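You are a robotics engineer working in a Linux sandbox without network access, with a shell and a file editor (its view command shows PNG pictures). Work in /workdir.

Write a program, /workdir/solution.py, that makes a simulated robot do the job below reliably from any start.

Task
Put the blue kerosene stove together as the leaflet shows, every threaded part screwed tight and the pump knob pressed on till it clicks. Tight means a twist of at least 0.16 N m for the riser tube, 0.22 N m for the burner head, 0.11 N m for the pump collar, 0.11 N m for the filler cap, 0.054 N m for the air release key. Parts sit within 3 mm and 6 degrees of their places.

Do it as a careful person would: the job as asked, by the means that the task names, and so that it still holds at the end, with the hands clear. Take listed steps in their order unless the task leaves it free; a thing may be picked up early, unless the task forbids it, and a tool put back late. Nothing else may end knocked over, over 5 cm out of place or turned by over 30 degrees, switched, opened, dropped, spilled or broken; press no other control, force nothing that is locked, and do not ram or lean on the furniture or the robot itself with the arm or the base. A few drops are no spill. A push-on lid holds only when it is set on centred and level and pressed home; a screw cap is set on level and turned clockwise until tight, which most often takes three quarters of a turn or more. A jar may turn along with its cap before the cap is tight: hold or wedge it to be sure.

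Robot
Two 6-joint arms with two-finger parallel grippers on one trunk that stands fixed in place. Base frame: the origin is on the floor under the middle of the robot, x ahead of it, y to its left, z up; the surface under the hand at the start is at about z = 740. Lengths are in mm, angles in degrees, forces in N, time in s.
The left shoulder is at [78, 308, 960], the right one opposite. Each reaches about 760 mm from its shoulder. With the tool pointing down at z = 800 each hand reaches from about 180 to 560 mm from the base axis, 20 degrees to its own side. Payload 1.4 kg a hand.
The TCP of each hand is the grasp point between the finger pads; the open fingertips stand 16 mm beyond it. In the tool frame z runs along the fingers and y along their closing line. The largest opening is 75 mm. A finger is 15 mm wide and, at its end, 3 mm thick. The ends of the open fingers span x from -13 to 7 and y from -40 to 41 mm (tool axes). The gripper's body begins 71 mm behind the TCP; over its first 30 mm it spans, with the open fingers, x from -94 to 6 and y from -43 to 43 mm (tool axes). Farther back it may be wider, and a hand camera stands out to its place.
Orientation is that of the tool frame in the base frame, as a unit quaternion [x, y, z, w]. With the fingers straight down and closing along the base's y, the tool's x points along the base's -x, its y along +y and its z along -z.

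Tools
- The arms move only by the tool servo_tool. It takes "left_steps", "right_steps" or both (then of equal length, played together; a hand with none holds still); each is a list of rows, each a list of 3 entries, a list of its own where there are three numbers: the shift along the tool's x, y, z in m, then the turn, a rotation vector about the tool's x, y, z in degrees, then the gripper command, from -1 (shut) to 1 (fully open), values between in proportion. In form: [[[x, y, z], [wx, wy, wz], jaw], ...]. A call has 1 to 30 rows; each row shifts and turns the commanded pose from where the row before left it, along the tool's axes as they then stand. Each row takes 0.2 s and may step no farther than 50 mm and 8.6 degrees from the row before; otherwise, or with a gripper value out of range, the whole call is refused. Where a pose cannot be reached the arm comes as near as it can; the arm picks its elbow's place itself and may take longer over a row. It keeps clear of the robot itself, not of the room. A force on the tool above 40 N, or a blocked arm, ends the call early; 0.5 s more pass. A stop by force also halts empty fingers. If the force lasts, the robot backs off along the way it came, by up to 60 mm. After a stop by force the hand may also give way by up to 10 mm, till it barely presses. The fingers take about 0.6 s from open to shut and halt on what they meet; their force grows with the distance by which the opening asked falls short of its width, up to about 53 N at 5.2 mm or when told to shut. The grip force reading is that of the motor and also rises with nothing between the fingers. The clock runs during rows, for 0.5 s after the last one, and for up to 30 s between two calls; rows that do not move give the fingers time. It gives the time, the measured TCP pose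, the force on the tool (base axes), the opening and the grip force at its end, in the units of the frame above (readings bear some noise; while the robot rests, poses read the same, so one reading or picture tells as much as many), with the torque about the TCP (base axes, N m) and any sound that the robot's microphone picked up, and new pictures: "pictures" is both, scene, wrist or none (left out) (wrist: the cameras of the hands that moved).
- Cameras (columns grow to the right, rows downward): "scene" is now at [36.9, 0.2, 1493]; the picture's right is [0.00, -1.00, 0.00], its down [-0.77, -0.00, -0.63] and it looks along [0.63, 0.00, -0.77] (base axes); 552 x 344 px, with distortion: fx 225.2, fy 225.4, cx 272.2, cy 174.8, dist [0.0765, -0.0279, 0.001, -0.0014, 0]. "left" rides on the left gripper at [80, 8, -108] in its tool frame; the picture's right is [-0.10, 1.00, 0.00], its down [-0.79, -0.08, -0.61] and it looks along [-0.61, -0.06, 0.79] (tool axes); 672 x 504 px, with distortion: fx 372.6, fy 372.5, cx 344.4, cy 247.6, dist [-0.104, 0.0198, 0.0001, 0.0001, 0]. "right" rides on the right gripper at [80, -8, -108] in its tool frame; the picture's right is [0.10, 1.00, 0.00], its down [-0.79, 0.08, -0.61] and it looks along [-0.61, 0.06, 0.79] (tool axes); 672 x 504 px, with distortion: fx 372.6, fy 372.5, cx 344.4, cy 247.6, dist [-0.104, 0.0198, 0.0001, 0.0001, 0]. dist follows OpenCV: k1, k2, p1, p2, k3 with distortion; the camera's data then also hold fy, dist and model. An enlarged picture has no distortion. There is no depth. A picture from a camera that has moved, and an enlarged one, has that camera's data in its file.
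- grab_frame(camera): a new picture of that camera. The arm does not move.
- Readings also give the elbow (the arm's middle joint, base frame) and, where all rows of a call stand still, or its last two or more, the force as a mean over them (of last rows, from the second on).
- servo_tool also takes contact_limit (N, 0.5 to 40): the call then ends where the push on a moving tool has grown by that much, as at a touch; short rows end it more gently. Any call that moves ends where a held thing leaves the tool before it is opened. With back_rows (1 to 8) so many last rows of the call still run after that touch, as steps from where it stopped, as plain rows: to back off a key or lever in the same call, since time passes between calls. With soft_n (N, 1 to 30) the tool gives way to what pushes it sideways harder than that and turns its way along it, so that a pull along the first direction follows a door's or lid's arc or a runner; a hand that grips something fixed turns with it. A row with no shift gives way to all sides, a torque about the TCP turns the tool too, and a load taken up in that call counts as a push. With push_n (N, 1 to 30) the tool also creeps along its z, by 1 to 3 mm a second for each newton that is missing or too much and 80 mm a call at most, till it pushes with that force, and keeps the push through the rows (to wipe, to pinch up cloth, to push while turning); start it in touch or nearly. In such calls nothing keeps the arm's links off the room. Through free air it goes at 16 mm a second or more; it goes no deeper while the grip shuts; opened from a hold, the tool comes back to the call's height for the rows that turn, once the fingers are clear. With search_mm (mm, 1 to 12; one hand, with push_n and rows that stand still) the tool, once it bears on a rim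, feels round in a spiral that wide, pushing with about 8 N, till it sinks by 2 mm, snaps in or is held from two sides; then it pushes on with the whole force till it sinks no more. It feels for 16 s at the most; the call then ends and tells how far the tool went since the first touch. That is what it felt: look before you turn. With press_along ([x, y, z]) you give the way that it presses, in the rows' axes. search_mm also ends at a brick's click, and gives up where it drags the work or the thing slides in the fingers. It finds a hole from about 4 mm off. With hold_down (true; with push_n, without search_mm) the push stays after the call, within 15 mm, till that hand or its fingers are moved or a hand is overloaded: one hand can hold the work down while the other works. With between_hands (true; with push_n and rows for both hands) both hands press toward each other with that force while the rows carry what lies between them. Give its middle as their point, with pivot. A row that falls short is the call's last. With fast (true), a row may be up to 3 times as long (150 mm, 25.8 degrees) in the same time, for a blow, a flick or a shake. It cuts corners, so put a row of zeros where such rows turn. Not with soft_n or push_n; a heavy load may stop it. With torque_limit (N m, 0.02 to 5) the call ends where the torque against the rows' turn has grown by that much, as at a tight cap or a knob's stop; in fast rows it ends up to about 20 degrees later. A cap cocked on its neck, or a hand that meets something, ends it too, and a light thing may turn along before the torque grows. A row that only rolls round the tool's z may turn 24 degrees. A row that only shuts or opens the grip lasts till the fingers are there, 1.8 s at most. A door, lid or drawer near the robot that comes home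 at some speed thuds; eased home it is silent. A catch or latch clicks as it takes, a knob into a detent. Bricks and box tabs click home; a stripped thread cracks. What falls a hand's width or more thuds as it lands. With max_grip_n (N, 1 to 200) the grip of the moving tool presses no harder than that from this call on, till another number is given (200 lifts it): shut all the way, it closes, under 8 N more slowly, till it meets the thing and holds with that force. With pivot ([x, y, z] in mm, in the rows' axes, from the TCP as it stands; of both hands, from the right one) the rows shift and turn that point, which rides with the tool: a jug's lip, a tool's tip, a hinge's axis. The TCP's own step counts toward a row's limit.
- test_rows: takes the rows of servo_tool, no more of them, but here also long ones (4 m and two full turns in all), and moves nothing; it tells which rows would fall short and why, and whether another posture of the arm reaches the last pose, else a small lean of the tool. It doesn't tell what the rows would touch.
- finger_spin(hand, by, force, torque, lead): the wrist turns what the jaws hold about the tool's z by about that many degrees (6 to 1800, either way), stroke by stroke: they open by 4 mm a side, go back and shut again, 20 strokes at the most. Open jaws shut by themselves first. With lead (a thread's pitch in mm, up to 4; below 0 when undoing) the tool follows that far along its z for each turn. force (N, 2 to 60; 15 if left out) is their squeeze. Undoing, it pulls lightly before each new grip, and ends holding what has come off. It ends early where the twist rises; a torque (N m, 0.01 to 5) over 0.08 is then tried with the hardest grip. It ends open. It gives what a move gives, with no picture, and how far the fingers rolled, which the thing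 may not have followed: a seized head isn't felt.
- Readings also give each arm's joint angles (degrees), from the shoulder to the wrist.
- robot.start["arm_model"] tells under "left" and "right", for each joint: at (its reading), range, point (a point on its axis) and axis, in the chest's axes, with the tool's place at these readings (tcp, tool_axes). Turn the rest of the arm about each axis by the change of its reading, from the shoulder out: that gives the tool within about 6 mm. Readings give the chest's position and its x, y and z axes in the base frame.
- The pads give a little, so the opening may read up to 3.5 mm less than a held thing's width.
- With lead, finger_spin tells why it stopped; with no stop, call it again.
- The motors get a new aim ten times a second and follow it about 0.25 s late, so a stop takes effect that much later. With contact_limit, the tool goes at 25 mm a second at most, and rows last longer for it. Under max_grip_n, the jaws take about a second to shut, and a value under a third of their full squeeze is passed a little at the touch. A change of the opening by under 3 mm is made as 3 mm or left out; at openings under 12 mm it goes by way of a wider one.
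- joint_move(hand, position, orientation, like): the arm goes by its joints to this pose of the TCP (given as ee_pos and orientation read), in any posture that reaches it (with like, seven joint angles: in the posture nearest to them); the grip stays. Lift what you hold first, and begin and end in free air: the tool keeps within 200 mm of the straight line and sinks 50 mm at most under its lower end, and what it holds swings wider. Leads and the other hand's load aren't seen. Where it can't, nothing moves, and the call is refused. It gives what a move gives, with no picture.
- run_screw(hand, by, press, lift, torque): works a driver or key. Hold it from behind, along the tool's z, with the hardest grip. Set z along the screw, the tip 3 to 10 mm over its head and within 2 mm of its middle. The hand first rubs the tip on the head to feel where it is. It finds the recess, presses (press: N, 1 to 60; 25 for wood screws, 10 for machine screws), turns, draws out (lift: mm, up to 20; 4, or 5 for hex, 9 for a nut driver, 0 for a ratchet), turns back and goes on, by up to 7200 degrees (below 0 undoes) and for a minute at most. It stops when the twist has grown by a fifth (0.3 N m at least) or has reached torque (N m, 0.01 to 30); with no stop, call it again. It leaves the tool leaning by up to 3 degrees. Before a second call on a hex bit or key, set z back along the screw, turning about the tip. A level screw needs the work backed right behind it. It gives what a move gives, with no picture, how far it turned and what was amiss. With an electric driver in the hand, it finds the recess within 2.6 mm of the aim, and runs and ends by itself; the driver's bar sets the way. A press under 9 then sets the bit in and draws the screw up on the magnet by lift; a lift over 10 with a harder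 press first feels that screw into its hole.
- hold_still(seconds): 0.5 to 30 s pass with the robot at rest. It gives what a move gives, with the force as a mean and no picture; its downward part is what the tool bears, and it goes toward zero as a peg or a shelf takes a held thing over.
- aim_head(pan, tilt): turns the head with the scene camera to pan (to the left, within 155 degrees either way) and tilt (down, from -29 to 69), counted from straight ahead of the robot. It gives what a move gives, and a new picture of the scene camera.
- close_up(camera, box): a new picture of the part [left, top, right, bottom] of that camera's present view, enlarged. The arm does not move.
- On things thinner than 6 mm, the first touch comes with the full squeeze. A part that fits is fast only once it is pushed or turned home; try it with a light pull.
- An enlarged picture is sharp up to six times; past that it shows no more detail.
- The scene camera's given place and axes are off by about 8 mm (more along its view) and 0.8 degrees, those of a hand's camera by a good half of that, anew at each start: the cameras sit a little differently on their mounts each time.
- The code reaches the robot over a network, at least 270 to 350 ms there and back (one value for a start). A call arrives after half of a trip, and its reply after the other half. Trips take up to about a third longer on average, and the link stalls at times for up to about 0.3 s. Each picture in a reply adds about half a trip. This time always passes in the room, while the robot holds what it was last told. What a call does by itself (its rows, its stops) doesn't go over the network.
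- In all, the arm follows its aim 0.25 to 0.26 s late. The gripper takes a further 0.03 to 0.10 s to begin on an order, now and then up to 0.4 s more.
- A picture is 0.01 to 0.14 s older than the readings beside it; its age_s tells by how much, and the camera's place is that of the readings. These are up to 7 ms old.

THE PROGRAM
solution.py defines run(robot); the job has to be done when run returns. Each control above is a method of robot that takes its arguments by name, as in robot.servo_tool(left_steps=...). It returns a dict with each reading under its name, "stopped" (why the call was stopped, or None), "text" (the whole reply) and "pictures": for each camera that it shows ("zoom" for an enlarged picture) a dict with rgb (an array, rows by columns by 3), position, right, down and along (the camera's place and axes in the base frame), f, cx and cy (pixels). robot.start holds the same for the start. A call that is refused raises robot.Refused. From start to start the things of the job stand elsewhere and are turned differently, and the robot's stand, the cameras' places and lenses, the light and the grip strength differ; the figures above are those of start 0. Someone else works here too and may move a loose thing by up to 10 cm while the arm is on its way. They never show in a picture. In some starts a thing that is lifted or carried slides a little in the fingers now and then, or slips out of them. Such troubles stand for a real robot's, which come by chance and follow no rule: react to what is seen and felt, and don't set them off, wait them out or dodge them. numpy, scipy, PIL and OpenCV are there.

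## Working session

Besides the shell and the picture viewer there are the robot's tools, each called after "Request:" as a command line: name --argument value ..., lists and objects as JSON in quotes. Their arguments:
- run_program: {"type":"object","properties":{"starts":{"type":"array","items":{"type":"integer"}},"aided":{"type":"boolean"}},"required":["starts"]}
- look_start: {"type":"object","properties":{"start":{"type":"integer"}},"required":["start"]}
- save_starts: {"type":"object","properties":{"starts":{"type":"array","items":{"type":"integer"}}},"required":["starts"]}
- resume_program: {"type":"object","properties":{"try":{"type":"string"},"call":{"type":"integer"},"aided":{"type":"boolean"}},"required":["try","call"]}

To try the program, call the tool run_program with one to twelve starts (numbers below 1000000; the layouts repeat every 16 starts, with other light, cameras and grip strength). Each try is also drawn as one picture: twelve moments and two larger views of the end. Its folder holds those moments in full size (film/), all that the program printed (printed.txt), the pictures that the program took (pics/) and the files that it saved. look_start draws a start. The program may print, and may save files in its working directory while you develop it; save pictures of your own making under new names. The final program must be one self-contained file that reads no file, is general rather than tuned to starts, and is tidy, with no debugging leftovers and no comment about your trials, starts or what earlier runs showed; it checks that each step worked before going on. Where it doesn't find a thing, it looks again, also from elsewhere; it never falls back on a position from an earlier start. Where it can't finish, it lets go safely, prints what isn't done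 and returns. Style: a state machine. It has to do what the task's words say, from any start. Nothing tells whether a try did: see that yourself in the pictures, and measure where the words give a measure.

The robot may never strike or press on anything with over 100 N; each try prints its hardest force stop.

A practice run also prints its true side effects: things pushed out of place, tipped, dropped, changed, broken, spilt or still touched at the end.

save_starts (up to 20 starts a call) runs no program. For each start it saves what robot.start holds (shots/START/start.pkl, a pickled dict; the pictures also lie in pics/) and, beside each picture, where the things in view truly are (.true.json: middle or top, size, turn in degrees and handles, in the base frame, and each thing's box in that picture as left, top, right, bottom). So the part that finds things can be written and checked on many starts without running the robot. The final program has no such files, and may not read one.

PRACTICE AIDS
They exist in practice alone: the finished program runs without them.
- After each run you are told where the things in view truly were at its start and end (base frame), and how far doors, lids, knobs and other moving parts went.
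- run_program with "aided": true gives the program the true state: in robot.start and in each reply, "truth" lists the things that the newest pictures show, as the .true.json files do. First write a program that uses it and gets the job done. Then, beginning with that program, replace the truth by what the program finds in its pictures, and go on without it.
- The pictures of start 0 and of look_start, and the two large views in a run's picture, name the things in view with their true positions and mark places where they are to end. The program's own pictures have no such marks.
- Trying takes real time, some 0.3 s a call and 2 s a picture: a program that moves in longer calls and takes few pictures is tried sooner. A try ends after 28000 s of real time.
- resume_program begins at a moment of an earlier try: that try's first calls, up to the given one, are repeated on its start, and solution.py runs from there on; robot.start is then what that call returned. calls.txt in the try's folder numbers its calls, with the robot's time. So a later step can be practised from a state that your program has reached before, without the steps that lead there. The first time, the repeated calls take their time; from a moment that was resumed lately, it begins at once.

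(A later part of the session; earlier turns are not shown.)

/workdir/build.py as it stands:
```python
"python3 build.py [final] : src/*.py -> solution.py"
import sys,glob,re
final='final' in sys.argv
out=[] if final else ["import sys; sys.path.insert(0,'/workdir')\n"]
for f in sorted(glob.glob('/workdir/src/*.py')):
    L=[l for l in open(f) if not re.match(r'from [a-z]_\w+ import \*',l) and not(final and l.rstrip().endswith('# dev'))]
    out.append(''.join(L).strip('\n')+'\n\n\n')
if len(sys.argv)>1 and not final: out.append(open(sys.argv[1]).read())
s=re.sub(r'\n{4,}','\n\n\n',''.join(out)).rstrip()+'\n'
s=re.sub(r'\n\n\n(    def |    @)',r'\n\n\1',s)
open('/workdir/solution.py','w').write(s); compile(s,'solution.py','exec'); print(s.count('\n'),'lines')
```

```bash
cd /workdir; cat src/i_plans.py src/j_skills.py
```

```text
from h_hand import *


# ---------------------------------------------------------------------------
# Choosing grasps, free spots and the tank's way
# ---------------------------------------------------------------------------

PITCHES = (0, 10, 20, 28, 35, 42, 47, 51)
HOVER = 18.0


class Grasp:
    """A way to hold a thing: local is the tool's pose in the thing's frame."""

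    def __init__(self, hand, thing, hold, width, pitch):
        self.hand, self.thing, self.width, self.pitch = hand, thing, width, pitch
        self.local = hold @ pose(rotation=tool_axes(0, pitch)) @ pose(-PINCH)
        self.jaw = min(width + 26, OPEN)
        self.back = max(50.0, thing.kind.height - hold[2, 3] + 32)

    @property
    def tool(self):
        return self.thing.frame @ self.local

    def before(self, distance):
        return self.tool @ pose(-distance * UP)

    @property
    def lifted(self):
        return shifted(self.tool, 42 * UP) if self.thing.carrier else self.before(self.back)


def grasps(hand, thing, pitches=PITCHES, without=None):
    """The ways in which the hand can take the thing from where it stands, the most natural first."""
    posts, found = hand.bench.posts([thing, without]), []
    for hold, width in thing.kind.holds:
        for pitch in pitches:
            grasp = Grasp(hand, thing, hold, width, pitch)
            stops = (grasp.tool, grasp.before(grasp.back / 2), grasp.before(grasp.back), grasp.lifted)
            if all(hand.reaches(tool, 1) for tool in stops):
                gap = min(hand.gap(tool, hand.outline(grasp.jaw), posts) for tool in stops)
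                if gap > 3:
                    roll = hand.joints_for(grasp.tool)[5]
                    found.append((abs(pitch) + 0.15 * abs(roll) + 3 * max(14 - gap, 0), grasp))
    return [grasp for _, grasp in sorted(found, key=lambda pair: pair[0])]


class Seat:
    """A part's place in the tank's frame.

    The part meets its mate entry above there and is free of everything at clear; from drop it falls home by itself.
    It goes in best when tipped by tip. A peg goes into its mate, other parts go over theirs.
    A threaded part takes about turns degrees, with a squeeze at which the fingers slip once it is tight.
    """

    def __init__(self, kind, local, entry, tip, peg=False, turns=0, squeeze=0.0, clear=0.0, drop=4.5):
        self.kind, self.local, self.entry, self.tip, self.peg = kind, local, entry, tip, peg
        self.turns, self.squeeze, self.threaded = turns, squeeze, turns > 0
        self.clear, self.drop = max(clear, entry), drop
        self.yaws = (0,) if kind is LEG else range(0, 360, 90 if kind is RING else 15)
        self.pitches = (0,) if self.threaded else PITCHES if kind in (LEG, RING, PLUNGER) else PITCHES[:2]


def placings(hand, frame, yaws, grip, width, heights, without):
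    """Poses of a held part at frame, turned by one of yaws, that the hand can bring it to from heights above."""
    posts, outline, found = hand.bench.posts(without), hand.outline(width + 10), []
    for yaw in yaws:
        goal = frame @ flat_pose((0, 0, 0), yaw)
        tools = [shifted(goal, height * UP) @ inverse(grip) for height in heights]
        if all(hand.reaches(tool, 1) for tool in tools):
            gap = hand.gap(tools[0], outline, posts)
            if gap > -1:
                found.append((goal, hand.joints_for(tools[0])[5], gap))
    return found


def stroke_range(options):
    """Of the placings of a threaded part, the longest run of neighbouring rolls."""
    runs = []
    for option in sorted((option for option in options if option[2] > 4), key=lambda option: option[1]):
        if not runs or option[1] - runs[-1][-1][1] > 24:
            runs.append([])
        runs[-1].append(option)
    return max(runs, key=len, default=[])


def seatings(hand, part, seat, grip, width):
    """Poses in which the hand can bring a part to its seat, the best first."""
    frame = hand.bench.tank.frame @ seat.local
    options = placings(hand, frame, seat.yaws, grip, width, (0 if seat.threaded else 4, seat.entry - 3), [part])
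    across = np.cross(UP, toward(heading(hand.base - frame[:3, 3])))

    def hovers(goal):
        tools = [nudged(goal, np.r_[0, 0, seat.clear + HOVER, tip * across]) @ inverse(grip) for tip in (0, seat.tip)]
        return any(hand.reaches(tool, 1) for tool in tools)
    if seat.threaded:
        run = [goal for goal, _, _ in stroke_range(options)]
        return run if len(run) > max(part.kind.period, 75) / 15 and hovers(run[len(run) // 2]) else []
    options.sort(key=lambda option: 0.1 * abs(option[1]) - min(option[2], 12))
    return [goal for goal, _, gap in options if hovers(goal) and (gap > 5 or seat.kind is not LEG)]


def is_firm(grasp):
    """The key can be carried by the ends of its wing, but not turned so."""
    return grasp.thing.kind is not KEY or grasp.width < 10


def grasp_for_seat(hands, part, seat, pitches=None):
    """A grasp in which a hand can take the part straight to its seat, or None."""
    for hand in sorted(hands, key=lambda hand: norm(part.place - hand.base)):
        useless = set()
        for grasp in filter(is_firm, grasps(hand, part, pitches or seat.pitches)):
            sort = (grasp.pitch, round(yaw_of(grasp.local)) if part.kind is LEG else 0)
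            if sort not in useless and seatings(hand, part, seat, inverse(grasp.local), grasp.width):
                return grasp
            useless.add(sort)


def free_spots(bench, part, taker, keep_off):
    """Places on the table where the taker could pick the part up from straight above, the best first."""
    posts = np.vstack([bench.posts([part]), keep_off])
    found = []
    for x in range(245, 520, 15):
        for y in range(-555, 600, 15):
            spot = vec(x, y, TABLE)
            if 250 < norm((spot - taker.base)[:2]) < 455 and x - part.kind.radius > 225:
                gap = gap_between(np.r_[spot, part.kind.radius][None], posts)
                if gap > 30:
                    found.append((0.1 * norm(spot - part.place) - min(gap, 75), spot))
    return [spot for _, spot in sorted(found, key=lambda pair: pair[0])]


def landing(hand, part, spot, grip, width):
    """The pose in which the hand best sets a part down at a spot, or None."""
    options = placings(hand, pose(spot), range(0, 360, 20), grip, width + 10, (0, 40), [part])
    return min((option for option in options if option[2] > 6), key=lambda option: abs(option[1]), default=[None])[0]


def relay_plan(hands, part, taker, keep_off):
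    """A grasp and a pose on the table that bring the part within the taker's easy reach, or None."""
    spots = free_spots(taker.bench, part, taker, keep_off)
    for hand in sorted(hands, key=lambda hand: norm(part.place - hand.base)):
        for pitch in PITCHES:
            within = [spot for spot in spots if 240 + 3 * pitch < norm((spot - hand.base)[:2]) < 465 + 4.2 * pitch]
            for grasp in grasps(hand, part, (pitch,))[:2] if within else ():
                for spot in within[:24:3]:
                    goal = landing(hand, part, spot, inverse(grasp.local), grasp.width)
                    if goal is not None and any(map(is_firm, grasps(taker, Thing(part.kind, goal), (0,), part))):
                        return grasp, goal


WORK_PLACES = [(322, 40, -90), (324, 28, -90), (324, 50, -90), (326, 38, -98), (332, 16, -96)]
BASE_POSTS = TANK.posts[:4]


class Haul:
    """A way for the tank to a work place, bowed to the side by bow."""

    def __init__(self, start, place, bow):
        self.start, self.bow = start @ pose(TANK.middle), bow
        self.twist = twist_between(self.start, standing(place) @ pose(TANK.middle))
        self.length = norm(self.twist[:3]) + abs(bow) + 2 * abs(self.twist[5])
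        self.frames = [self.at(part) for part in np.linspace(0, 1, 9)]
        self.swept = np.vstack([np.c_[apply(frame, BASE_POSTS[:, :3]), BASE_POSTS[:, 3]] for frame in self.frames])
        self.grips, self.righting = {}, {}

    def at(self, part):
        aside = vec(0, self.bow * math.sin(math.pi * part), 0)
        return shifted(nudged(self.start, self.twist * part), aside) @ pose(-TANK.middle)

    def gap_to(self, thing):
        return gap_between(np.c_[self.swept[:, :2], np.full(len(self.swept), TABLE), self.swept[:, 3]], thing.posts)

    def choose_grip(self, hand, holds, pitches, posts, righting):
        """The most upright grip that the hand can keep all the way; righting, it ends upright."""
        outline = hand.outline(45)
        for pitch in pitches:
            for hold in holds:
                local = hold @ pose(rotation=tool_axes(0, pitch)) @ pose(-PINCH)
                self.grips[hand], self.righting[hand] = local, pitch * righting
                tools = [self.tool(hand, local, part) for part in np.linspace(0, 1, 9)]
                tools.append(tools[0] @ pose(-45 * UP))
                if all(hand.reaches(tool, 2) and hand.gap(tool, outline, posts) > 16 for tool in tools):
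                    return True
        return False

    def tool(self, hand, grip, part):
        return self.at(part) @ grip @ nudged(np.eye(4), vec(0, 0, 0, 0, part * self.righting[hand], 0), PINCH)


def haul_plan(bench, left, right):
    """The way that disturbs the least, with the loose parts that stand in it, or None."""
    rack = [thing for thing in bench.things if bench.rack in (thing, thing.carrier)]
    posts = np.vstack([TRUNK] + [thing.posts for thing in rack])
    options = []
    for rank, place in enumerate(WORK_PLACES):
        for bow in (0, 18, 36, -18, -36, -70, -105):
            haul = Haul(bench.tank.frame, place, bow)
            room = haul.gap_to(bench.rack)
            in_way = [part for part in bench.loose if haul.gap_to(part) < 20]
            if room > 12:
                options.append((30 * len(in_way) + 8 * rank + 0.1 * abs(bow) + 3 * max(32 - room, 0), haul, in_way))
    natural = heading(apply(bench.tank.frame, BARREL) - right.base) - yaw_of(bench.tank.frame)
    barrel = [flat_pose(BARREL - 7 * UP, natural + yaw) for yaw in (0, -15, 15)]
    socket = [SOCKETS[1] @ flat_pose(-12 * UP, 270)]
    for _, haul, in_way in sorted(options, key=lambda option: option[0]):
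        if (haul.choose_grip(left, socket, (0, 15, 25, 35, 45, 55), posts, True)
                and haul.choose_grip(right, barrel, (35, 45, 55), posts, False)):
            return haul, in_way
from i_plans import *


# ---------------------------------------------------------------------------
# Taking, putting down and hauling
# ---------------------------------------------------------------------------

def sight_rack(bench, view):
    return bench.sight(bench.rack, [view], 6) or bench.find_rack([view], bench.rack.place) and bench.sight(bench.rack, [view])


def sight_before_grasp(grasp):
    """Go before the part and look at it; False if it has moved so far that the grasp must be chosen anew."""
    hand, part, planned = grasp.hand, grasp.thing, grasp.tool
    bench = hand.bench
    hand.travel(grasp.before(grasp.back), grasp.jaw)
    view = hand.look()
    if part.carrier is bench.rack:
        found = sight_rack(bench, view)
    else:
        found = part in bench.refresh(view, part)
        if found and part.kind in (RING, KEY):
            bench.align(view, part)
        found = found and bench.sight(part, [view])
    if not found:
        if part.carrier is None:
            bench.forget(part)
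        raise Trouble(f'the {part.kind.name} is not where it was')
    change = twist_between(planned, grasp.tool)
    DEV.say('before', hand.side, part.kind.name, grasp.pitch, hand.joints[5], change)  # dev
    return norm(change[:3]) < 20 and norm(change[3:]) < 15 and hand.reaches(grasp.tool)


def has_hold(hand, width):
    return max(width - 4.5, 2) < hand.width < width + 2.5


def check_hold(hand, width):
    if not has_hold(hand, width):
        raise Trouble(f'the fingers stand at {hand.width} mm instead of {width}')


def take(grasp, error=np.eye(4), lift=True):
    """Close in on a part and grip it; error carries the grasp from where it is believed to where it is tried."""
    hand, part, goal = grasp.hand, grasp.thing, error @ grasp.tool
    rise = grasp.lifted[:3, 3] - grasp.tool[:3, 3]
    hand.follow(hand.line(goal @ pose((14 - grasp.back) * UP), 8))
    hand.place_at(goal, PINCH, 2.0, 10)
    hand.shut()
    DEV.say('shut', hand.width, hand.miss(goal, PINCH), DEV.truth(part.kind.name, apply(inverse(hand.bench.tank.frame), part.place)[:2]))  # dev
    check_hold(hand, grasp.width)
    slip = twist_between(pose(PINCH), inverse(hand.frame) @ goal @ pose(PINCH)) * vec(1, 0, 1, 0, 1, 0)
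    part.local, part.carrier = nudged(inverse(grasp.local), slip, PINCH), hand
    if lift:
        hand.go(shifted(hand.frame, rise), step=12)
        check_hold(hand, grasp.width)


def withdraw(hand, distance=50.0):
    """Back away from what stands between the open fingers."""
    ways = (shifted(hand.frame, distance * UP), hand.frame @ pose(-distance * UP))
    hand.go(next((tool for tool in ways if hand.reaches(tool)), ways[-1]), step=14)


def put_down(grasp, spot):
    hand, part = grasp.hand, grasp.thing
    hand.travel(shifted(spot, 35 * UP) @ inverse(part.local))
    check_hold(hand, grasp.width)
    hand.press(hand.line(shifted(spot, 8 * UP) @ inverse(part.local), 12)
               + hand.line(shifted(spot, -2 * UP) @ inverse(part.local), 4, start=shifted(spot, 8 * UP) @ inverse(part.local)), 1.0)
    part.set(standing([*part.place[:2], yaw_of(part.frame)]))
    hand.let_go(grasp.width + 20)
    withdraw(hand, grasp.back - 5)
    DEV.say('put', part.kind.name, part.place, DEV.truth(part.kind.name))  # dev


def set_aside(grasp):
    """Put a held part down wherever there is room."""
    hand, part = grasp.hand, grasp.thing
    for spot in free_spots(hand.bench, part, hand, np.zeros((0, 4)))[:60:3]:
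        goal = landing(hand, part, spot, part.local, grasp.width)
        if goal is not None:
            return put_down(grasp, goal)
    raise Trouble(f'there is no room for the {part.kind.name}')


def play_together(orders_of, jaw=None):
    counts = np.max([hand.row_counts(orders) for hand, orders in orders_of.items()], 0)
    return play_rows({hand: hand.rows(orders, jaw, counts) for hand, orders in orders_of.items()})


def grip_tank(bench, haul):
    list(haul.grips)[1].park()
    for hand, local in haul.grips.items():
        hand.travel(bench.tank.frame @ local @ pose(-45 * UP), 45)
        tank = hand.locate_tank([hand.look()])
        if norm(bench.tank.place - haul.at(0)[:3, 3]) > 15:
            raise Trouble('the tank is not where it was')
        hand.place_at(tank @ local, PINCH, 2.5, 12)
    play_together({hand: [hand.order] * 2 for hand in haul.grips}, 0)
    DEV.say('tank grips', [hand.width for hand in haul.grips])  # dev
    for hand, width in zip(haul.grips, (16.7, 22)):
        check_hold(hand, width)


def drag_tank(bench, haul):
    """Slide the tank along its way with both hands, each pulling as hard as it must to keep up.

    The right hand, high up on the drum, lifts as it pulls, so that the tank does not tip.
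    """
    grips = {hand: inverse(haul.at(0)) @ hand.frame for hand in haul.grips}
    forces = {hand: vec(0, 0, 1 if hand.sign > 0 else 5) for hand in grips}

    def tool(hand, part):
        return shifted(haul.tool(hand, grips[hand], part), 2 * UP)
    done = 0.0
    for step in range(24):
        misses = {hand: hand.miss(tool(hand, done), PINCH) for hand in grips}
        worst = max(norm(miss) for miss in misses.values())
        if min(hand.width for hand in grips) < 8 or done == 1 and (worst < 8 or step > 16):
            break
        ahead = min(1, done + np.clip(60 - 2 * worst, 0, min(48, 12 + 12 * step)) / haul.length)
        orders = {}
        for hand, force in forces.items():
            force += 0.7 * hand.force_for(misses[hand])
            force[:2] *= min(1, (8 if hand.sign > 0 else 12) / (norm(force[:2]) + 1e-9))
            force[2] = np.clip(force[2], -2 if hand.sign > 0 else 0.8 * norm(force[:2]), 14)
            path = [hand.joints_for(tool(hand, part)) for part in np.linspace(done, ahead, 5)[1:]]
            orders[hand] = [joints + hand.sag + hand.load_for(joints, force) for joints in path]
        going = play_together(orders)
        DEV.say('drag', float(ahead), list(forces.values()), list(misses.values()), DEV.truth('tank'))  # dev
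        if not going:
            break
        done = ahead
    play_together({hand: np.linspace(hand.order, hand.joints_for(shifted(hand.frame, -2 * UP)) + hand.sag, 5)[1:]
                   for hand in grips})
    held = [hand.frame @ inverse(haul.tool(hand, grip, done)) @ haul.at(done) for hand, grip in grips.items() if hand.width > 8]
    bench.tank.loosen(10, 4, held[0] if held else None)


def release_tank(left, right):
    play_together({hand: [hand.joints + hand.sag] * 3 for hand in (left, right)}, 50)
    withdraw(left, 60)
    left.park()
    withdraw(right, 60)
```

```bash
cd /workdir; cat src/l_job.py; cat xp3.py devlog.py
```

```text
from k_fitting import *


# ---------------------------------------------------------------------------
# The job, as a state machine: each state does one step and returns the next state
# ---------------------------------------------------------------------------

SEATS = [Seat(RISER, pose(29.6 * UP), 9, 6, turns=1440, squeeze=22),
         Seat(CUP, pose(75.2 * UP), 11.7, 10),
         Seat(HEAD, pose(78 * UP), 9, 6, turns=1455, squeeze=15),
         Seat(INNER_CAP, pose(111.5 * UP), 12.3, 6),
         Seat(OUTER_CAP, pose(111.5 * UP), 6.8, 4, peg=True, clear=18),
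         *(Seat(LEG, SOCKETS[index] @ pose(-33.8 * UP), 33.8, 9, peg=True, drop=22) for index in (2, 0, 1)),
         Seat(RING, pose(153.4 * UP), 10.5, 0),
         Seat(FILLER_CAP, pose(NECK - 12 * UP), 12, 5, turns=1080, squeeze=23),
         Seat(KEY, pose(NECK + 4.8 * UP), 7.2, 7, turns=1080, squeeze=14),
         Seat(PLUNGER, pose(BARREL - 62 * UP), 62, 8, peg=True, drop=25),
         Seat(COLLAR, pose(BARREL - 11 * UP), 11, 6, turns=1080, squeeze=23, clear=49),
         Seat(KNOB, pose(BARREL + 29 * UP), 9, 10)]
LOOKOUTS = [vec(x, y, TABLE) for y in (60, 260, 460) for x in (330, 580)]
MOST_STATES, MOST_SETBACKS = 400, 6


class Job:
    def __init__(self, robot):
        self.robot, self.bench = robot, Bench(robot)
        self.left, self.right = self.hands = [Hand(robot, side, self.bench) for side in SIDES]
        self.seats = list(SEATS)
        self.stage = self.survey
        self.haul = self.grasp = self.fitting = None
        self.setbacks = self.relays = self.hauls = 0
        self.laid_out = []

    def run(self):
        state = self.stage
        for _ in range(MOST_STATES):
            DEV.say('STATE', state.__name__)  # dev
            try:
                state = state()
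            except (Trouble, self.robot.Refused, np.linalg.LinAlgError) as trouble:
                print(f'Setback: {trouble}')
                DEV.say('SETBACK', repr(trouble)[:200])  # dev
                self.setbacks += 1
                state = self.recover if self.setbacks <= MOST_SETBACKS else None
            if state is None:
                return

    @property
    def seat(self):
        return self.seats[0]

    @property
    def variation(self):
        """After a setback, a part is gripped a little higher or lower."""
        return pose((0, 3, 0, -3)[self.setbacks % 4] * UP)

    def parts_for(self, seat):
        if seat.kind is LEG:
            return [leg for leg in self.bench.legs if leg.carrier is self.bench.rack]
        return [part for kind, part in self.bench.parts.items() if kind is seat.kind]

    def fitter_of(self, part):
        return self.left if part.kind is RING else self.right

    def use(self, hand):
        """Get the other hand out of this one's way."""
        for other in self.hands:
            if other is not hand:
                other.park()
        return hand

    def look_round(self, hand, views):
        """Look at the tank from several places; returns how often it showed."""
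        point, count = apply(self.bench.tank.frame, TANK.middle), 0
        for view in views:
            if self.use(hand).visit(point, *view):
                view = hand.look()
                count += bool(self.bench.sight_tank([view]))
                if self.hauls:
                    self.bench.refresh(view)
        return count

    def relay(self, part, taker, keep_off=np.zeros((0, 4))):
        """Move a part to a place from where the taker can use it; False if there is no way to."""
        for _ in range(4):
            plan = relay_plan(self.hands, part, taker, keep_off)
            if not plan:
                return False
            self.grasp = plan[0]
            self.use(self.grasp.hand)
            if sight_before_grasp(self.grasp):
                take(self.grasp, self.variation)
                put_down(*plan)
                return True
        raise Trouble(f'the {part.kind.name} does not stay in its place')

    def survey(self):
        """Find the things on the table with the head's camera."""
        for hand in self.hands:
            hand.jump(hand.parking)
        for aim in HEAD_AIMS:
            self.bench.survey(aim)
            if self.bench.rack and len(self.bench.loose) == len(LOOSE_KINDS):
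                break
        if not self.bench.tank or not self.bench.rack:
            raise Trouble('the tank or the rack is not in sight')
        self.stage = self.calibrate
        return self.stage

    def calibrate(self):
        """Learn where each hand's fingers and camera truly are."""
        before = self.bench.tank.frame
        for hand in self.hands:
            for across in (300, 380, 220):
                self.use(hand).travel(pose((330, hand.sign * across, 985), tool_axes(0)), 50)
                if hand.find_fingers(hand.look()):
                    break
            if not self.look_round(hand, ((330, 0), (300, -hand.sign * 50))):
                raise Trouble(f'the tank does not show to the {hand.side} hand')
        self.bench.realign(before)
        if self.use(self.left).visit(apply(self.bench.rack.frame, 40 * UP), 330):
            sight_rack(self.bench, self.left.look())
        self.stage = self.clear_way
        return self.stage

    def clear_way(self):
        """Plan the tank's way to where both hands can work on it, and take away what stands there."""
        plan = haul_plan(self.bench, *self.hands)
        if not plan:
            self.look_round(self.left, ((300, 40), (300, -40)))
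            raise Trouble('there is no way to bring the tank within reach')
        self.haul, in_way = plan
        DEV.say('haul', self.haul.at(1)[:2, 3], self.haul.bow, [part.kind.name for part in in_way])  # dev
        for part in sorted(in_way, key=lambda part: norm(part.place - self.right.base)):
            if any(self.relay(part, taker, self.haul.swept) for taker in (self.fitter_of(part), self.left)):
                return self.clear_way
        return self.move_tank

    def move_tank(self):
        grip_tank(self.bench, self.haul)
        self.hauls += 1
        drag_tank(self.bench, self.haul)
        release_tank(*self.hands)
        for hand in self.hands[::-1]:
            self.look_round(hand, ((270, -80), (250, 0, 0, 10), (270, 80)))
        DEV.say('tank', self.bench.tank.place, yaw_of(self.bench.tank.frame), DEV.truth('tank'), [self.can_work_at(seat) for seat in self.seats])  # dev
        if not all(map(self.can_work_at, self.seats)) and self.hauls < 4:
            return self.clear_way
        self.stage = self.lay_out
        return self.stage

    def can_work_at(self, seat):
        """Whether the tank stands so that a hand can reach this seat with its part."""
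        if seat.kind in (LEG, PLUNGER):
            return any(grasp_for_seat(self.hands, part, seat) for part in self.parts_for(seat))
        part = Thing(seat.kind, np.eye(4))
        ways = (Grasp(self.fitter_of(part), part, *seat.kind.holds[0], pitch) for pitch in seat.pitches)
        return any(seatings(grasp.hand, part, seat, inverse(grasp.local), grasp.width) for grasp in ways)

    def lay_out(self):
        """While the stove is low, bring near the parts that no hand could take straight to their seats."""
        for seat in self.seats:
            for part in self.parts_for(seat):
                if part.carrier is None and part.kind is not RING and part not in self.laid_out:
                    self.laid_out.append(part)
                    if not grasp_for_seat(self.hands, part, seat) and self.relay(part, self.right):
                        return self.lay_out
        self.stage = self.fetch
        return self.stage

    def fetch(self):
        """Pick up the next part."""
        if not self.seats:
            return None
        DEV.say('=====', self.seat.kind.name)  # dev
        parts = self.parts_for(self.seat)
        if not parts:
            return self.search
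        grasp = next(filter(None, (grasp_for_seat(self.hands, part, self.seat) for part in parts)), None)
        if not grasp:
            self.relays += 1
            if parts[0].carrier or self.relays > 4 or not self.relay(parts[0], self.fitter_of(parts[0])):
                raise Trouble(f'the {self.seat.kind.name} is out of reach')
            return self.fetch
        self.grasp = grasp
        self.use(grasp.hand)
        if not sight_before_grasp(grasp):
            return self.fetch
        take(grasp, self.variation)
        return self.insert

    def insert(self):
        self.fitting = Fitting(self.grasp, self.seat)
        self.fitting.insert()
        self.stage = self.check
        return self.screw if self.seat.threaded else self.release

    def screw(self):
        self.fitting.screw()
        return self.release

    def release(self):
        self.fitting.release()
        return self.check

    def check(self):
        """See that the part sits in its place. The plunger's bright rod does not show well; it was felt to the bottom."""
        hand, part, seat = self.fitting.hand, self.fitting.part, self.seat
        point, seen = apply(part.frame, part.kind.middle), None
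        if seat.kind is PLUNGER:
            return self.tick_off
        for view in (None, (230, -50, 0, 15), (230, 50, 0, 15)):
            if view is None or hand.visit(point, *view):
                found = seen_on_stove(hand, part)
                seen = seen if found is None else found
                if found is not None and self.in_place(found):
                    break
        self.stage = self.fetch
        if seen is None:
            self.bench.forget(part)
            raise Trouble(f'the {part.kind.name} is not on the stove')
        if not self.in_place(seen) or seat.threaded and not self.fitting.tight:
            part.local = seen
            return self.take_again
        return self.tick_off

    def tick_off(self):
        self.seats.pop(0)
        self.setbacks, self.relays, self.stage = 0, 0, self.fetch
        return self.stage

    def in_place(self, frame):
        miss = frame[:3, 3] - self.seat.local[:3, 3]
        return norm(miss[:2]) < 3 and miss[2] < (8 if self.seat.kind is LEG else 3) and lean_of(frame) < 6

    def take_again(self):
        """Grip a part that is on the stove but not home, to screw it on or to set it in anew."""
        hand, part, seat = self.fitting.hand, self.fitting.part, self.seat
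        self.setbacks += 1
        self.grasp = grasp_for_seat([hand], part, seat, (self.grasp.pitch,))
        if not self.grasp or self.setbacks > MOST_SETBACKS:
            return None
        hand.travel(self.grasp.before(self.grasp.back), self.grasp.jaw)
        error = hand.locate_tank([hand.look()]) @ inverse(self.bench.tank.frame)
        engaged = error @ part.frame
        take(self.grasp, error, lift=not seat.threaded)
        if not seat.threaded:
            return self.insert
        self.fitting = Fitting(self.grasp, seat, engaged, self.fitting.turned)
        self.stage = self.check
        return self.screw

    def search(self):
        """Look for the part that is wanted next, with the head's camera and then with the hands'."""
        kind, bench = self.seat.kind, self.bench
        if kind in LOOSE_KINDS:
            for hand in self.hands:
                hand.park()
            for aim in HEAD_AIMS[:3]:
                if kind in bench.survey(aim):
                    return self.fetch
            for hand in self.hands if kind in (RING, FILLER_CAP) else self.hands[::-1]:
                for point in LOOKOUTS:
                    if self.use(hand).visit(point * (1, hand.sign, 1), 330):
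                        bench.discover(hand.look(), kind)
                    if kind in bench.parts:
                        return self.fetch
        raise Trouble(f'the {kind.name} is nowhere in sight')

    def recover(self):
        """After a setback, get the hands into a known state and take up the stage again."""
        for hand in self.hands:
            part = hand.held
            if part and has_hold(hand, self.grasp.width):
                if self.stage == self.fetch and (part.kind not in LOOSE_KINDS or self.setbacks % 2):
                    return self.insert
                set_aside(self.grasp)
            elif part:
                self.bench.forget(part)
            if hand.jaw == 0:
                hand.let_go(hand.width + 22)
                withdraw(hand)
            hand.send(hand.rows([hand.order]), max_grip_n=200)
        return self.stage

    def finish(self):
        """Leave the hands empty and clear of the work, and tell what is not done."""
        for hand in self.hands:
            try:
                if hand.held and has_hold(hand, self.grasp.width):
                    set_aside(self.grasp)
                if hand.jaw == 0:
                    hand.let_go(hand.width + 22)
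                    withdraw(hand)
                hand.park()
            except (Trouble, self.robot.Refused) as trouble:
                print(f'The {hand.side} hand could not be parked: {trouble}')
        if self.seats:
            print('Not done: ' + ', '.join(seat.kind.name for seat in self.seats))
        else:
            print('The stove is put together.')


def run(robot):
    robot = DEV.begin(robot)  # dev
    job = Job(robot)
    DEV.hook('job', job)  # dev
    job.run()
    job.finish()
import traceback, devlog, os
GROUPS=[SEATS[:5],SEATS[5:9],SEATS[9:11],SEATS[11:]]
def verdict(f,v):
    t=DEV.truth(f.name,f.seat.local[:2,3])
    ok=t!='-' and norm(t[1]-f.seat.local[:2,3])<2.5 and t[2]<f.seat.local[2,3]+f.seat.entry-1.2
    DEV.say(' VERDICT',f.name,bool(v),'truly',bool(ok))
def run(robot):
    devlog.Log.limit=2500 if 'mock' not in os.getcwd() else 4000; robot=DEV.begin(robot); job=Job(robot)
    DEV.hooks.update(verdict=verdict)
    for _ in range(4):
        try:
            try: job.run()
            except Exception: DEV.say(traceback.format_exc())
            job.finish()
        except devlog.Cut: DEV.say('CUT'); break
        except Exception: DEV.say(traceback.format_exc())
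        if not job.seats or job.stage not in (job.fetch,job.check): break
        bad=next(g for g in GROUPS if job.seat in g); DEV.say('SKIP',job.seat.kind.name)
        job.seats=[s for s in job.seats if s not in bad]; job.setbacks=job.relays=0; job.stage=job.fetch
import pickle, os, cv2, time
import re
KNOWN=re.compile(r'(text|time_s|(left|right)(_ee_pos|_orientation|_wrist_|_grip_|_joint angles|_elbow|_mean force| joints allow)|chest |head pan|truth|arm_model|pictures|real|taken|stops so far|[0-9.]+ times;)')
class Cut(BaseException): pass
class Log:
    say=None; limit=1200
    """wraps robot; appends (name,args,reply without rgb) to log.pkl; own copies of the pictures in p/"""
    def __init__(s,robot):
        s._r=robot; s.start=robot.start; s.Refused=robot.Refused; s._f=open('log.pkl','ab'); s._n=0; s.calls=0; s.last=dict(robot.start)
        os.makedirs('p',exist_ok=True); s._rec('start',{},robot.start)
    def _rec(s,name,k,r):
        d={a:b for a,b in r.items() if a!='pictures'}; d['pictures']={}
        for c,p in (r.get('pictures') or {}).items():
            s._n+=1; p['n']=s._n
            p['file']=os.path.abspath(f'p/{s._n:03d}_{k.get("camera",c)[0]}{"z" if c=="zoom" else ""}.png')
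            cv2.imwrite(p['file'],p['rgb'][:,:,::-1],[cv2.IMWRITE_PNG_COMPRESSION,1])
            d['pictures'][c]={a:b for a,b in p.items() if a!='rgb'}
        d['call']=s.calls
        pickle.dump((name,k,d),s._f); s._f.flush()
    def note(s,tag,**k):
        pickle.dump(('note:'+tag,k,{'call':s.calls}),s._f); s._f.flush()
    def __getattr__(s,name):
        f=getattr(s._r,name)
        def g(**k):
            s.calls+=1
            if s.last.get('time_s',0)>s.limit or s.calls>1500: raise Cut()
            t=time.time(); r=f(**k); r['real']=time.time()-t; s._rec(name,k,r); s.last.update({a:b for a,b in r.items() if a in('time_s','truth')})
            odd={a:b for a,b in r.items() if not KNOWN.match(a) and b is not None}
            if odd and s.say: s.say('REPLY',name,odd)
            return r
        return g
def rundir(run):
    import glob
    return glob.glob(f'/workdir/runs/{int(run):03d}_*')[0]
def load(run):
    import glob, json
    d=rundir(run); out=[]
    with open(d+'/log.pkl','rb') as f:
        while True:
            try: e=pickle.load(f)
            except EOFError: break
            for c,p in e[2].get('pictures',{}).items():
                if 'file' not in p:
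                    for j in glob.glob(f'{d}/pics/*_{c}.json'):
                        m=json.load(open(j))
                        if m['position']==list(p['position']) and m['cx']==p['cx'] and m['cy']==p['cy']: p['file']=j[:-4]+'png'
            out.append(e)
    return out
def rgb(p):
    if 'rgb' not in p: p['rgb']=cv2.imread(p['file'])[:,:,::-1].copy()
    return p
```

```bash
cd /workdir; cat src/c_models.py; cat ins.sh tl.py
```

```text
from b_vision import *


def finger_shapes(width):
    shapes = []
    for side in (1, -1):
        rings = [rectangle(x, sorted(side * (width / 2 + y) for y in across), z)
                 for z, x, across in ((15.5, (-7, 5.6), (0, 2.8)), (-2.7, (-21.6, 3.4), (0.1, 6.6)),
                                      (-45, (-58.8, 6.2), (2.5, 20.3)))]
        shapes += [Loft(rings[1], rings[0], GREY), Loft(rings[2], rings[1], GREY)]
    return shapes


def gripper_shapes(width):
    bases = [Loft(rectangle((-94, 7), sorted((side * (width / 2 + 2), side * (width / 2 + 28))), -62),
                  rectangle((-59, 7), sorted((side * (width / 2 + 2), side * (width / 2 + 21))), -45), GREY)
             for side in (1, -1)]
    return finger_shapes(width) + bases + [block((-94, 8), (-width / 2 - 30, width / 2 + 30), (-110, -58), GREY)]


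def hole(radius, at):
    return Lathe([(radius, 0), (radius, 0.02), (0, 0.02)], HOLE, at, rims=[1])


DRUM = vec(164.3, 0, 0)
NECK = vec(164.3, -30.2, 118.0)
BARREL = vec(164.3, 30.2, 122.0)
SOCKETS = [flat_pose(77.6 * toward(angle) + UP * 43.2, angle) for angle in (60, 180, 300)]


def tank_shapes():
    corner = math.degrees(math.acos((94 - 66.3) / DRUM[0]))
    outline = [94 * toward(a) for a in np.linspace(corner, 360 - corner, 50)]
    outline += [DRUM + 66.3 * toward(a) for a in np.linspace(-corner, corner, 34)]
    pipe = [3.95 * toward(a) for a in np.arange(22.5, 360, 45)]
    shapes = [prism(outline, 7, 9.4, BLUE, uprights=False),
              Lathe([(59.8, 9.4), (59.8, 103.4), (61.7, 103.4), (61.7, 104), (0, 104)], BLUE, DRUM, rims=[3]),
              Lathe([(13.6, 9.4), (13.6, 30.7), (2.8, 30.7), (2.8, 39), (0, 39)], BRASS, rims=[0, 1]),
              prism(pipe, 12.6, 105, BRASS, pose((0, 0, 20.6), turn([0, 90, 0]))),
              Lathe([(10.25, -14), (10.25, 0), (0, 0)], BRASS, NECK),
              hole(7.5, NECK),
              Lathe([(11.05, -18), (11.05, 0), (0, 0)], BRASS, BARREL),
              hole(7.6, BARREL)]
    for socket in SOCKETS:
        shapes += [block((-8.37, 8.37), (-7.39, 7.39), (-33.8, 0), BLUE, socket),
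                   block((-4.84, 4.84), (-3.84, 3.84), (0, 0.02), HOLE, socket)]
    return shapes


def hexagon(across, z):
    return [across / math.sqrt(3) * toward(angle) + UP * z for angle in range(30, 390, 60)]


def holds(point, width, yaws=range(0, 360, 15)):
    return [(flat_pose(point, yaw), width) for yaw in yaws]


class Kind:
    """A sort of part; period is the turn after which it looks the same.

    Its holds (frame, width) are places where the fingers can close on it, along the frame's y.
    Its posts (x, y, z, radius) are upright cylinders that stand for it in checks of clearance.
    """

    def __init__(self, name, shapes, radius, height, holds=(), period=0, posts=None, middle=None):
        self.name, self.shapes, self.radius, self.height = name, shapes, radius, height
        self.holds, self.period = holds, period
        self.posts = np.array(posts or [(0, 0, 0, radius), (0, 0, height, radius)], float)
        self.material = shapes[0].material
        self.middle = UP * height / 2 if middle is None else vec(*middle)
        self.reach = max(norm(shape.middle - self.middle) + shape.reach for shape in shapes)


RISER = Kind('riser tube', [
    Lathe([(13.15, 0), (13.15, 5.8), (9, 10), (9, 18.8)], BRASS, rims=[0, 1]),
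    Loft(hexagon(25.4, 18.8), hexagon(25.4, 37), BRASS), Loft(hexagon(25.4, 37), hexagon(20.8, 39.1), BRASS, False),
    Lathe([(10, 39.1), (10, 45), (3.85, 45), (3.85, 56.2), (3, 57), (0, 57)], BRASS, rims=[1, 2, 4])],
    14.7, 57, holds(26 * UP, 25.4, range(30, 390, 60)), 60, [(0, 0, 0, 14), (0, 0, 45, 14), (0, 0, 57, 4)])
CUP = Kind('priming cup', [
    Lathe([(4.4, 0), (20, 0), (25, 7.3), (25, 12.8), (23, 12.8), (20.7, 2.6), (4.4, 2.6), (4.4, 0)], BRASS,
          rims=range(7))], 25, 13, holds(10.5 * UP, 50))
HEAD = Kind('burner head', [
    Lathe([(12, 0), (12, 20), (24.1, 24.6), (25.1, 33.6), (25.1, 40.4), (21.4, 40.4), (21.4, 33.8), (6, 33.8),
           (6, 44.9), (4.5, 45.9), (0, 45.9)], BRASS, rims=[2, 3, 4, 5, 7, 9])], 25.1, 46, holds(35 * UP, 50.2),
    posts=[(0, 0, 0, 25), (0, 0, 40.3, 25), (0, 0, 46, 6)])
INNER_CAP = Kind('inner burner cap', [
    Lathe([(10.8, 15.6), (9.3, 18), (0, 18)], STEEL, rims=[0]), Lathe([(10.8, 0), (10.8, 15.6)], MIRROR, rims=[0])],
    10.7, 18, holds(14 * UP, 21.4))
OUTER_CAP = Kind('outer burner cap', [
    Lathe([(20.5, 1.3), (20.7, 25.4), (20.1, 26.8), (0, 26.8)], BLACK, rims=[0, 2])], 20.7, 28, holds(19 * UP, 41.4))
LEG = Kind('leg', [
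    block((-4.9, 4.9), (-3.8, 3.8), (0, 154.5), BLACK), block((-31.6, -4.9), (-3.8, 3.8), (135, 144), BLACK)],
    6, 154.5, holds(135 * UP, 7.6, (0, 180)) + holds((-13.35, 0, 139.5), 36.5, (90, 270)), 360,
    [(0, 0, z, 6) for z in range(0, 150, 14)] + [(0, 0, 154.5, 6)] + [(x, 0, 144, 5.5) for x in (-10, -19, -28)])
RING = Kind('pot ring', [Lathe([(42.5, 0), (70, 0), (70, 4), (42.5, 4), (42.5, 0)], BLACK)]
            + [block((44, 68), (-3.5, 3.5), (4, 20), BLACK, flat_pose((0, 0, 0), angle)) for angle in range(0, 360, 90)],
            70, 20, [hold for a in range(0, 360, 90) for hold in holds(56 * toward(a) + 14 * UP, 24, (a - 90, a + 90))],
            90, [(*56 * toward(a)[:2], 4 if a % 90 else 20, 14) for a in range(0, 360, 10)])
FILLER_CAP = Kind('filler cap', [
    Lathe([(16.5, 0), (16.5, 16.8), (3, 16.8), (3, 23.3), (2, 24), (0, 24)], BRASS, rims=[0, 1, 4])],
    16.5, 24, holds(11.5 * UP, 33), posts=[(0, 0, 0, 16.5), (0, 0, 17, 16.5), (0, 0, 24, 3)])
KEY = Kind('air release key', [
    Lathe([(7.4, 0), (7.4, 9.5), (0, 9.5)], BRASS), block((-11.6, 11.6), (-2.1, 2.1), (10.3, 22), BRASS)],
    12, 22, holds(23.8 * UP, 4.2, (0, 180)) + holds(16 * UP, 23.2, (90, 270)), 180)
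PLUNGER = Kind('pump plunger', [
    Lathe([(2.5, 14.7), (2.5, 100), (0, 100)], MIRROR, rims=[1]),
    Lathe([(7.65, 0.5), (7.65, 14.7), (0, 14.7)], DARK_WOOD)], 7.65, 100, holds(86 * UP, 5.4),
    posts=[(0, 0, 0, 7.65), (0, 0, 14.7, 7.65)] + [(0, 0, z, 3) for z in range(20, 101, 10)])
COLLAR = Kind('pump collar', [
    Lathe([(16, 0), (16, 14.5), (15.6, 15), (0, 15)], BRASS, rims=[0, 1]), hole(3.65, (0, 0, 15))],
    16, 15, holds(11.5 * UP, 32))
KNOB = Kind('pump knob', [
    Lathe([(5.1, 0), (12.9, 7.7), (12.9, 20), (11.3, 22), (0, 22)], RED, rims=[0, 1, 2, 3])],
    12.9, 22, holds(14 * UP, 25.8))
RACK = Kind('rack', [
    block((-100, 100), (-29.7, 54.5), (0, 8.1), DARK_WOOD), block((-100, 100), (-15.8, 16), (8.1, 37.3), DARK_WOOD),
    hole(7.75, (75, 0, 37.3))], 110, 37.3, period=360,
    posts=[(x, 0, 37.3, 20) for x in range(-88, 89, 22)] + [(x, y, 8.1, 26) for x in range(-80, 81, 32) for y in (-8, 33)])
RACK_LEGS = [flat_pose((x, 0, 9), -90) for x in (25, -25, -75)]
RACK_PLUNGER = pose((75, 0, 10))
TANK = Kind('tank', tank_shapes(), 165, 122, period=360, middle=(70, 0, 40), posts=[
    (0, 0, 9.4, 94), (82, 0, 9.4, 80), (*DRUM[:2], 9.4, 66.3), (*DRUM[:2], 104, 61.7), (*NECK, 10.3), (*BARREL, 11),
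    (0, 0, 30.7, 13.6), (0, 0, 39, 4)] + [(*socket[:3, 3], 10) for socket in SOCKETS]
    + [(x, 0, 24.6, 6) for x in range(20, 105, 10)])


def loaded_rack(legs):
    shapes = RACK.shapes + [shape.moved(frame) for frame in legs for shape in LEG.shapes]
    return Kind('rack', shapes, 110, 100 if legs else 37, period=360)


class Thing:
    """A part and where it is thought to be: on the table, or at local in what carries it."""

    def __init__(self, kind, local, carrier=None):
        self.kind, self.local, self.carrier = kind, local, carrier

    @property
    def frame(self):
        return self.local if self.carrier is None else self.carrier.frame @ self.local

    @property
    def place(self):
        return self.frame[:3, 3]

    @property
    def posts(self):
        frame = self.frame
        posts = np.c_[apply(frame, self.kind.posts[:, :3]), self.kind.posts[:, 3]]
        posts[:, 2] += posts[:, 3] * math.sin(math.radians(lean_of(frame)))
        return posts

    def set(self, frame, carrier=None):
        self.local, self.carrier = frame if carrier is None else inverse(carrier.frame) @ frame, carrier


@lru_cache(maxsize=None)
def hull_points(width):
    """Points on the outside of the gripper and its camera, about 10 mm apart where they may come near things."""
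    points = []
    for z in np.r_[15.5, 8, np.arange(-2.7, -57, -9)]:
        back = np.interp(-z, [-15.5, 2.7, 45, 57], [-7, -21.6, -58.8, -75])
        outer = np.interp(-z, [-15.5, 2.7, 45, 57], [2.8, 6.6, 20.3, 26])
        for x in np.linspace(back, 5.6, int((5.6 - back) / 10) + 2):
            points += [(x, side * (width / 2 + y), z) for side in (1, -1) for y in (0, outer)]
    across = max(width / 2 + 29, 46)
    points += [(x, y, -60) for x in np.linspace(-94, 7, 8) for y in np.linspace(-across, across, 9)]
    points += [(x, y, z) for x in (-94, -44, 7) for y in (-44, 0, 44) for z in (-85, -110, -140, -175)]
    camera = ((40, -90), (40, -125), (66, -95), (91, -97), (108, -120), (84, -138))
    points += [(x, y, z) for x, z in camera for y in (-24, 0, 24)]
    return np.array(points)


def gap_between(points, posts):
    """The least distance from points (x, y, z, radius) to posts; below zero where they overlap."""
    if not len(posts):
        return 1e3
    side = np.hypot(points[:, None, 0] - posts[:, 0], points[:, None, 1] - posts[:, 1]) - posts[:, 3] - points[:, 3:]
    over = points[:, None, 2] - posts[:, 2]
    return float((np.hypot(np.maximum(side, 0), np.maximum(over, 0)) + np.minimum(np.maximum(side, over), 0)).min())
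#!/bin/bash
# ins.sh start t0 t1 [regex]
awk -v a=$2 -v b=$3 '{t=$1+0; if(t>=a&&t<=b) print}' /workdir/runs/${RUN:-022}_start$1/dev.txt | grep "${4:-landed\|shove\|lower\|stirred\|measured\|SETBACK\|in hand\|shut\|REPLY\|tip \|SITS}" | sed 's/ c[0-9]* / /; s/  */ /g; s/\.0 / /g; s/ \.00/ 0/g; s/-\.00/0/g' | cut -c1-${W:-130}
import sys,glob,re
for d in sorted(glob.glob('/workdir/runs/'+sys.argv[1])):
    out=[]; tries=0; lastp=None
    for l in open(d+'/dev.txt'):
        m=re.match(r'(\d+)s c(\d+) p(\d+) (.*)',l)
        if not m: out.append('!'+l.strip()[:60]); continue
        t,s=m[1],m[4]
        if s.startswith('====='):
            n=s[6:].split()[0 if s[6:].split()[0] in('riser','inner','outer','filler') else -1]
            if n!=lastp: out.append(f'\n  {t} {n}' if 0 else f'| {t} {n}')
            lastp=n if n!='leg' else None
        elif s.startswith('try'): out.append('t')
        elif s.startswith('SETBACK'): 
            x='['+re.sub(r"SETBACK Trouble\('|'\)|the |fingers ",'',s)[:34]+']'
            out.append(f'{t}{x}' if not(out and out[-1].endswith(x)) else '"'+x[:0]); 
        elif s.startswith('put'): out.append('put:'+s.split()[1][:5]+s.split()[2][:3])
        elif s.startswith('tank ['): out.append(f'{t}tank'+re.search(r'\[.*?\]',s)[0].replace(' 740.0',''))
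        elif s.startswith(('SKIP','CUT')): out.append(s[:12])
        elif "'heard'" in s: out.append('<'+re.search(r"'heard': '([^']*)",s)[1][:14]+'>')
        elif 'stopped in row' in s: out.append('STOP')
    print(d[-3:],' '.join(out).replace('t t','tt').replace('t t','tt'),t,'\n')
```

```bash
cd /workdir; python3 tl.py '022_*'; cat rp.py; grep -n "class Dev" -A70 build.py devtap.py | head -120
```

```text
400 151tank[316.6 42.5] put:innerbur put:fillecap put:pumpkno | 268 riser t | 386 cup t | 431 head t | 562 inner t | 632 outer t | 699 leg tt | 815 leg t | 880 leg t STOP 962[stand at 0.0 mm instead of 36.5] | 972 leg 972[leg is nowhere in sight] | 974 leg 974[leg is nowhere in sight] | 977 leg 977[leg is nowhere in sight] | 979 leg 979[leg is nowhere in sight] | 982 leg 982[leg is nowhere in sight] SKIP leg | 986 filler t | 1109 key t | 1288 plunger t | 1356 collar ttttt STOP | 1576 knob t <snap> 1640 

401 put:primicup put:risertub put:innerbur 249tank[323.6 49.6] STOP 295[stand at 0.0 mm instead of 41.4] put:fillecap | 332 riser t | 458 cup tt | 535 head tttttttt STOP 728[have lost burner head] 749[burner head is not on stove] 921[burner head is nowhere in sight] " 1194[burner head is nowhere in sight] " 1326 

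402 put:risertub 188tank[319.9 46.9] put:outerbur put:fillecap put:airrel put:pumpcol | 324 riser tttttttttttt 610[riser tube does not go in] ttt | 811 cup t | 866 head t | 1016 inner t | 1068 outer ttt | 1173 leg 1173 

403 put:risertub 191tank[320.5 38.2] STOP 239[stand at 0.0 mm instead of 41.4] put:fillecap | 280 riser STOP 305[stand at 0.0 mm instead of 25.4] " 405[stand at 0.0 mm instead of 25.4] " 444[stand at 0.0 mm instead of 25.4] " SKIP riser t | 469 leg 469[leg is out of reach] | 474 leg 474[leg is out of reach] | 479 leg 479[leg is out of reach] | 484 leg 484[leg is out of reach] | 489 leg 489[leg is out of reach] | 493 leg 493[leg is out of reach] | 498 leg 498[leg is out of reach] SKIP leg | 498 filler t | 610 key t | 761 plunger t | 886 collar tt | 1042 knob put:pumpkno t STOP t STOP tttttt STOP tttt 1594[pump knob does not go in] t <snap> 1639 

404 142tank[315.4 45.1] put:outerbur put:fillecap put:pumpcol | 266 riser t | 387 cup t | 443 head t | 572 inner t | 636 outer t | 705 leg tt | 843 leg t | 904 leg t | 968 ring t | 1023 filler t | 1200 key t | 1339 plunger t | 1409 collar tt | 1549 knob t <snap> 1619 

405 put:risertub 179tank[318.4 39.0] 257tank[319.2 40.4] 332tank[319.6 40.8] 415tank[320.0 40.9] put:fillecap put:airrel put:pumpcol put:pumpkno | 551 riser t 582 

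407 put:burnehea put:risertub 220tank[322.8 40.3] put:outerbur put:fillecap put:pumpkno | 339 riser ttttttttt | 652 cup t | 723 head t | 912 inner t | 974 outer t | 1038 leg t | 1106 leg t | 1172 leg t | 1266 ring tt | 1325 filler t | 1446 key t | 1596 plunger t | 1665 collar tt | 1807 knob t <snap> 1875 

409 STOP 94[stand at 0.0 mm instead of 50] 188tank[315.9 44.3] put:fillecap put:pumpkno | 272 riser ttttttttt | 597 cup <thud> 665[stand at 0.0 mm instead of 50] tttt | 873 head t | 1029 inner t | 1097 outer 1107[outer burner cap is not where it w] 1285[outer burner cap is nowhere in sig] " 1546[outer burner cap is nowhere in sig] " 1816[outer burner cap is nowhere in sig] " SKIP outer b | 1952 leg STOP 1970[stand at 0.0 mm instead of 36.5] | 1977 leg t STOP tt 2114[leg does not show in fingers] 2114[seat of leg is out of reach] " 2114[seat of leg is out of reach] " 2114[seat of leg is out of reach] <thud> put:leg[41 SKIP leg | 2134 filler tt | 2274 key 2284[air release key is not where it wa] " 2374[air release key is not where it wa] " 2468[air release key is not where it wa] CUT 2516 

411 put:primicup put:risertub 216tank[321.9 39.6] put:outerbur put:fillecap put:airrel | 328 riser tt | 479 cup t | 535 head t | 685 inner t | 786 outer ttt | 888 leg t | 949 leg t | 1012 leg t | 1074 ring t | 1179 filler tttt | 1375 key t | 1518 plunger t | 1596 collar tt | 1750 knob t <snap> 1823 

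412 156tank[319.1 42.0] put:risertub put:fillecap put:pumpkno | 279 riser t | 400 cup t | 457 head t | 613 inner t | 675 outer 697 

413 put:risertub 191tank[315.5 40.6] put:fillecap put:airrel | 272 riser tt | 409 cup ttt 478[priming cup does not slide down] tttt | 561 head t | 728 inner t | 820 outer t | 883 leg tttttttttttt 1144[leg does not go in] t | 1173 leg tttttttt | 1456 leg t 1519[leg does not slide down] tttttttt 1727[leg does not slide down] tttttttttttt 2004[leg does not go in] tttttttttttt 2282[leg does not go in] tttttttttt CUT 2502 

414 put:risertub put:outerbur put:innerbur 249tank[322.1 39.7] put:fillecap | 307 riser STOP 330[stand at 6.5 mm instead of 25.4] t | 489 cup put:primicup ttt 603[priming cup does not slide down] t 657[priming cup is not on stove] 664 

import pickle,sys
def entries(d):
    f=open(f'/workdir/runs/{d}/log.pkl','rb')
    while True:
        try: yield pickle.load(f)
        except Exception: return
if __name__=='__main__':
  d,a,b=sys.argv[1],float(sys.argv[2]),float(sys.argv[3])
  for e in entries(d):
    if not e[0].startswith('note') and a<=e[2].get('time_s',-1)<=b:
        s='right' if 'right_steps' in e[1] or e[1].get('hand')=='right' else 'left'
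        st=e[1].get(s+'_steps',[])
        print(e[2]['time_s'],e[0],{k:v for k,v in e[1].items() if 'steps' not in k and k not in('position','orientation','like')},''.join('S' if r[2]==-1 else 'o' for r in st),round(sum(r[1][2] for r in st),1),'roll',e[2].get(s+'_joint angles',[0])[-1],'w',e[2].get(s+'_grip_width'),e[2].get(s+'_grip_force'),'F',e[2].get(s+'_wrist_force'),e[2].get('heard') or '',(e[2].get('stopped') or '')[:70])
devtap.py:9:class Dev:
devtap.py-10-    robot=None; f=None; start=0
devtap.py-11-    def begin(s,robot):
devtap.py-12-        from devlog import Log
devtap.py-13-        s.robot=Log(robot); s.robot.say=s.say; s.f=open('dev.txt','w'); s.start=int(os.getcwd().split('start')[-1].split('_')[0]); return s.robot
devtap.py-14-    def say(s,*a):
devtap.py-15-        if s.f: s.f.write(f"{s.robot.last.get('time_s',0):.0f}s c{s.robot.calls} p{s.robot._n} "+' '.join(fmt(x) for x in a)+'\n'); s.f.flush()
devtap.py-16-        else: print(*(fmt(x) for x in a))
devtap.py-17-    hooks={}
devtap.py-18-    def hook(s,name,*a):
devtap.py-19-        if name in s.hooks: s.hooks[name](*a)
devtap.py-20-    def option(s,name,f,v): return s.hooks[name](f,v) if name in s.hooks else v
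devtap.py-21-    def view(s,v,bench,hand=None):
devtap.py-22-        if s.robot: s.robot.note('view',frame=v.frame,tool=hand and v.tool,width=hand and hand.width,side=hand and hand.side,things=[(t.kind.name,t.frame) for t in bench.things])
devtap.py-23-    def truth(s,name,near=None):
devtap.py-24-        "true (x, y, foot z, top z, yaw, tilt) in the true tank's frame"
devtap.py-25-        T={}
devtap.py-26-        for t in s.robot.last.get('truth',()): T.setdefault(t['name'],[]).append(t)
devtap.py-27-        s.tank=T.get('stove tank',[getattr(s,'tank',None)])[0]
devtap.py-28-        L=T.get({'leg':'stove leg','tank':'stove tank'}.get(name,name))
devtap.py-29-        if not L or not s.tank: return '-'
devtap.py-30-        a=np.radians(s.tank['yaw']); R=np.array([[np.cos(a),np.sin(a)],[-np.sin(a),np.cos(a)]])
devtap.py-31-        if name=='tank': return 'T',np.array(s.tank['centre'][:2])-68.3*R[0],s.tank['yaw'],s.tank['tilt']
devtap.py-32-        L=[('T',R@(np.array(t['centre'][:2])-s.tank['centre'][:2])+[68.3,0],t['foot_top_z'][0]-740,t['foot_top_z'][1]-740,(t['yaw']-s.tank['yaw']+180)%360-180,t['tilt']) for t in L]
devtap.py-33-        return L if near is None else min(L,key=lambda t:np.linalg.norm(t[1]-near))
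devtap.py-34-DEV=Dev()
```

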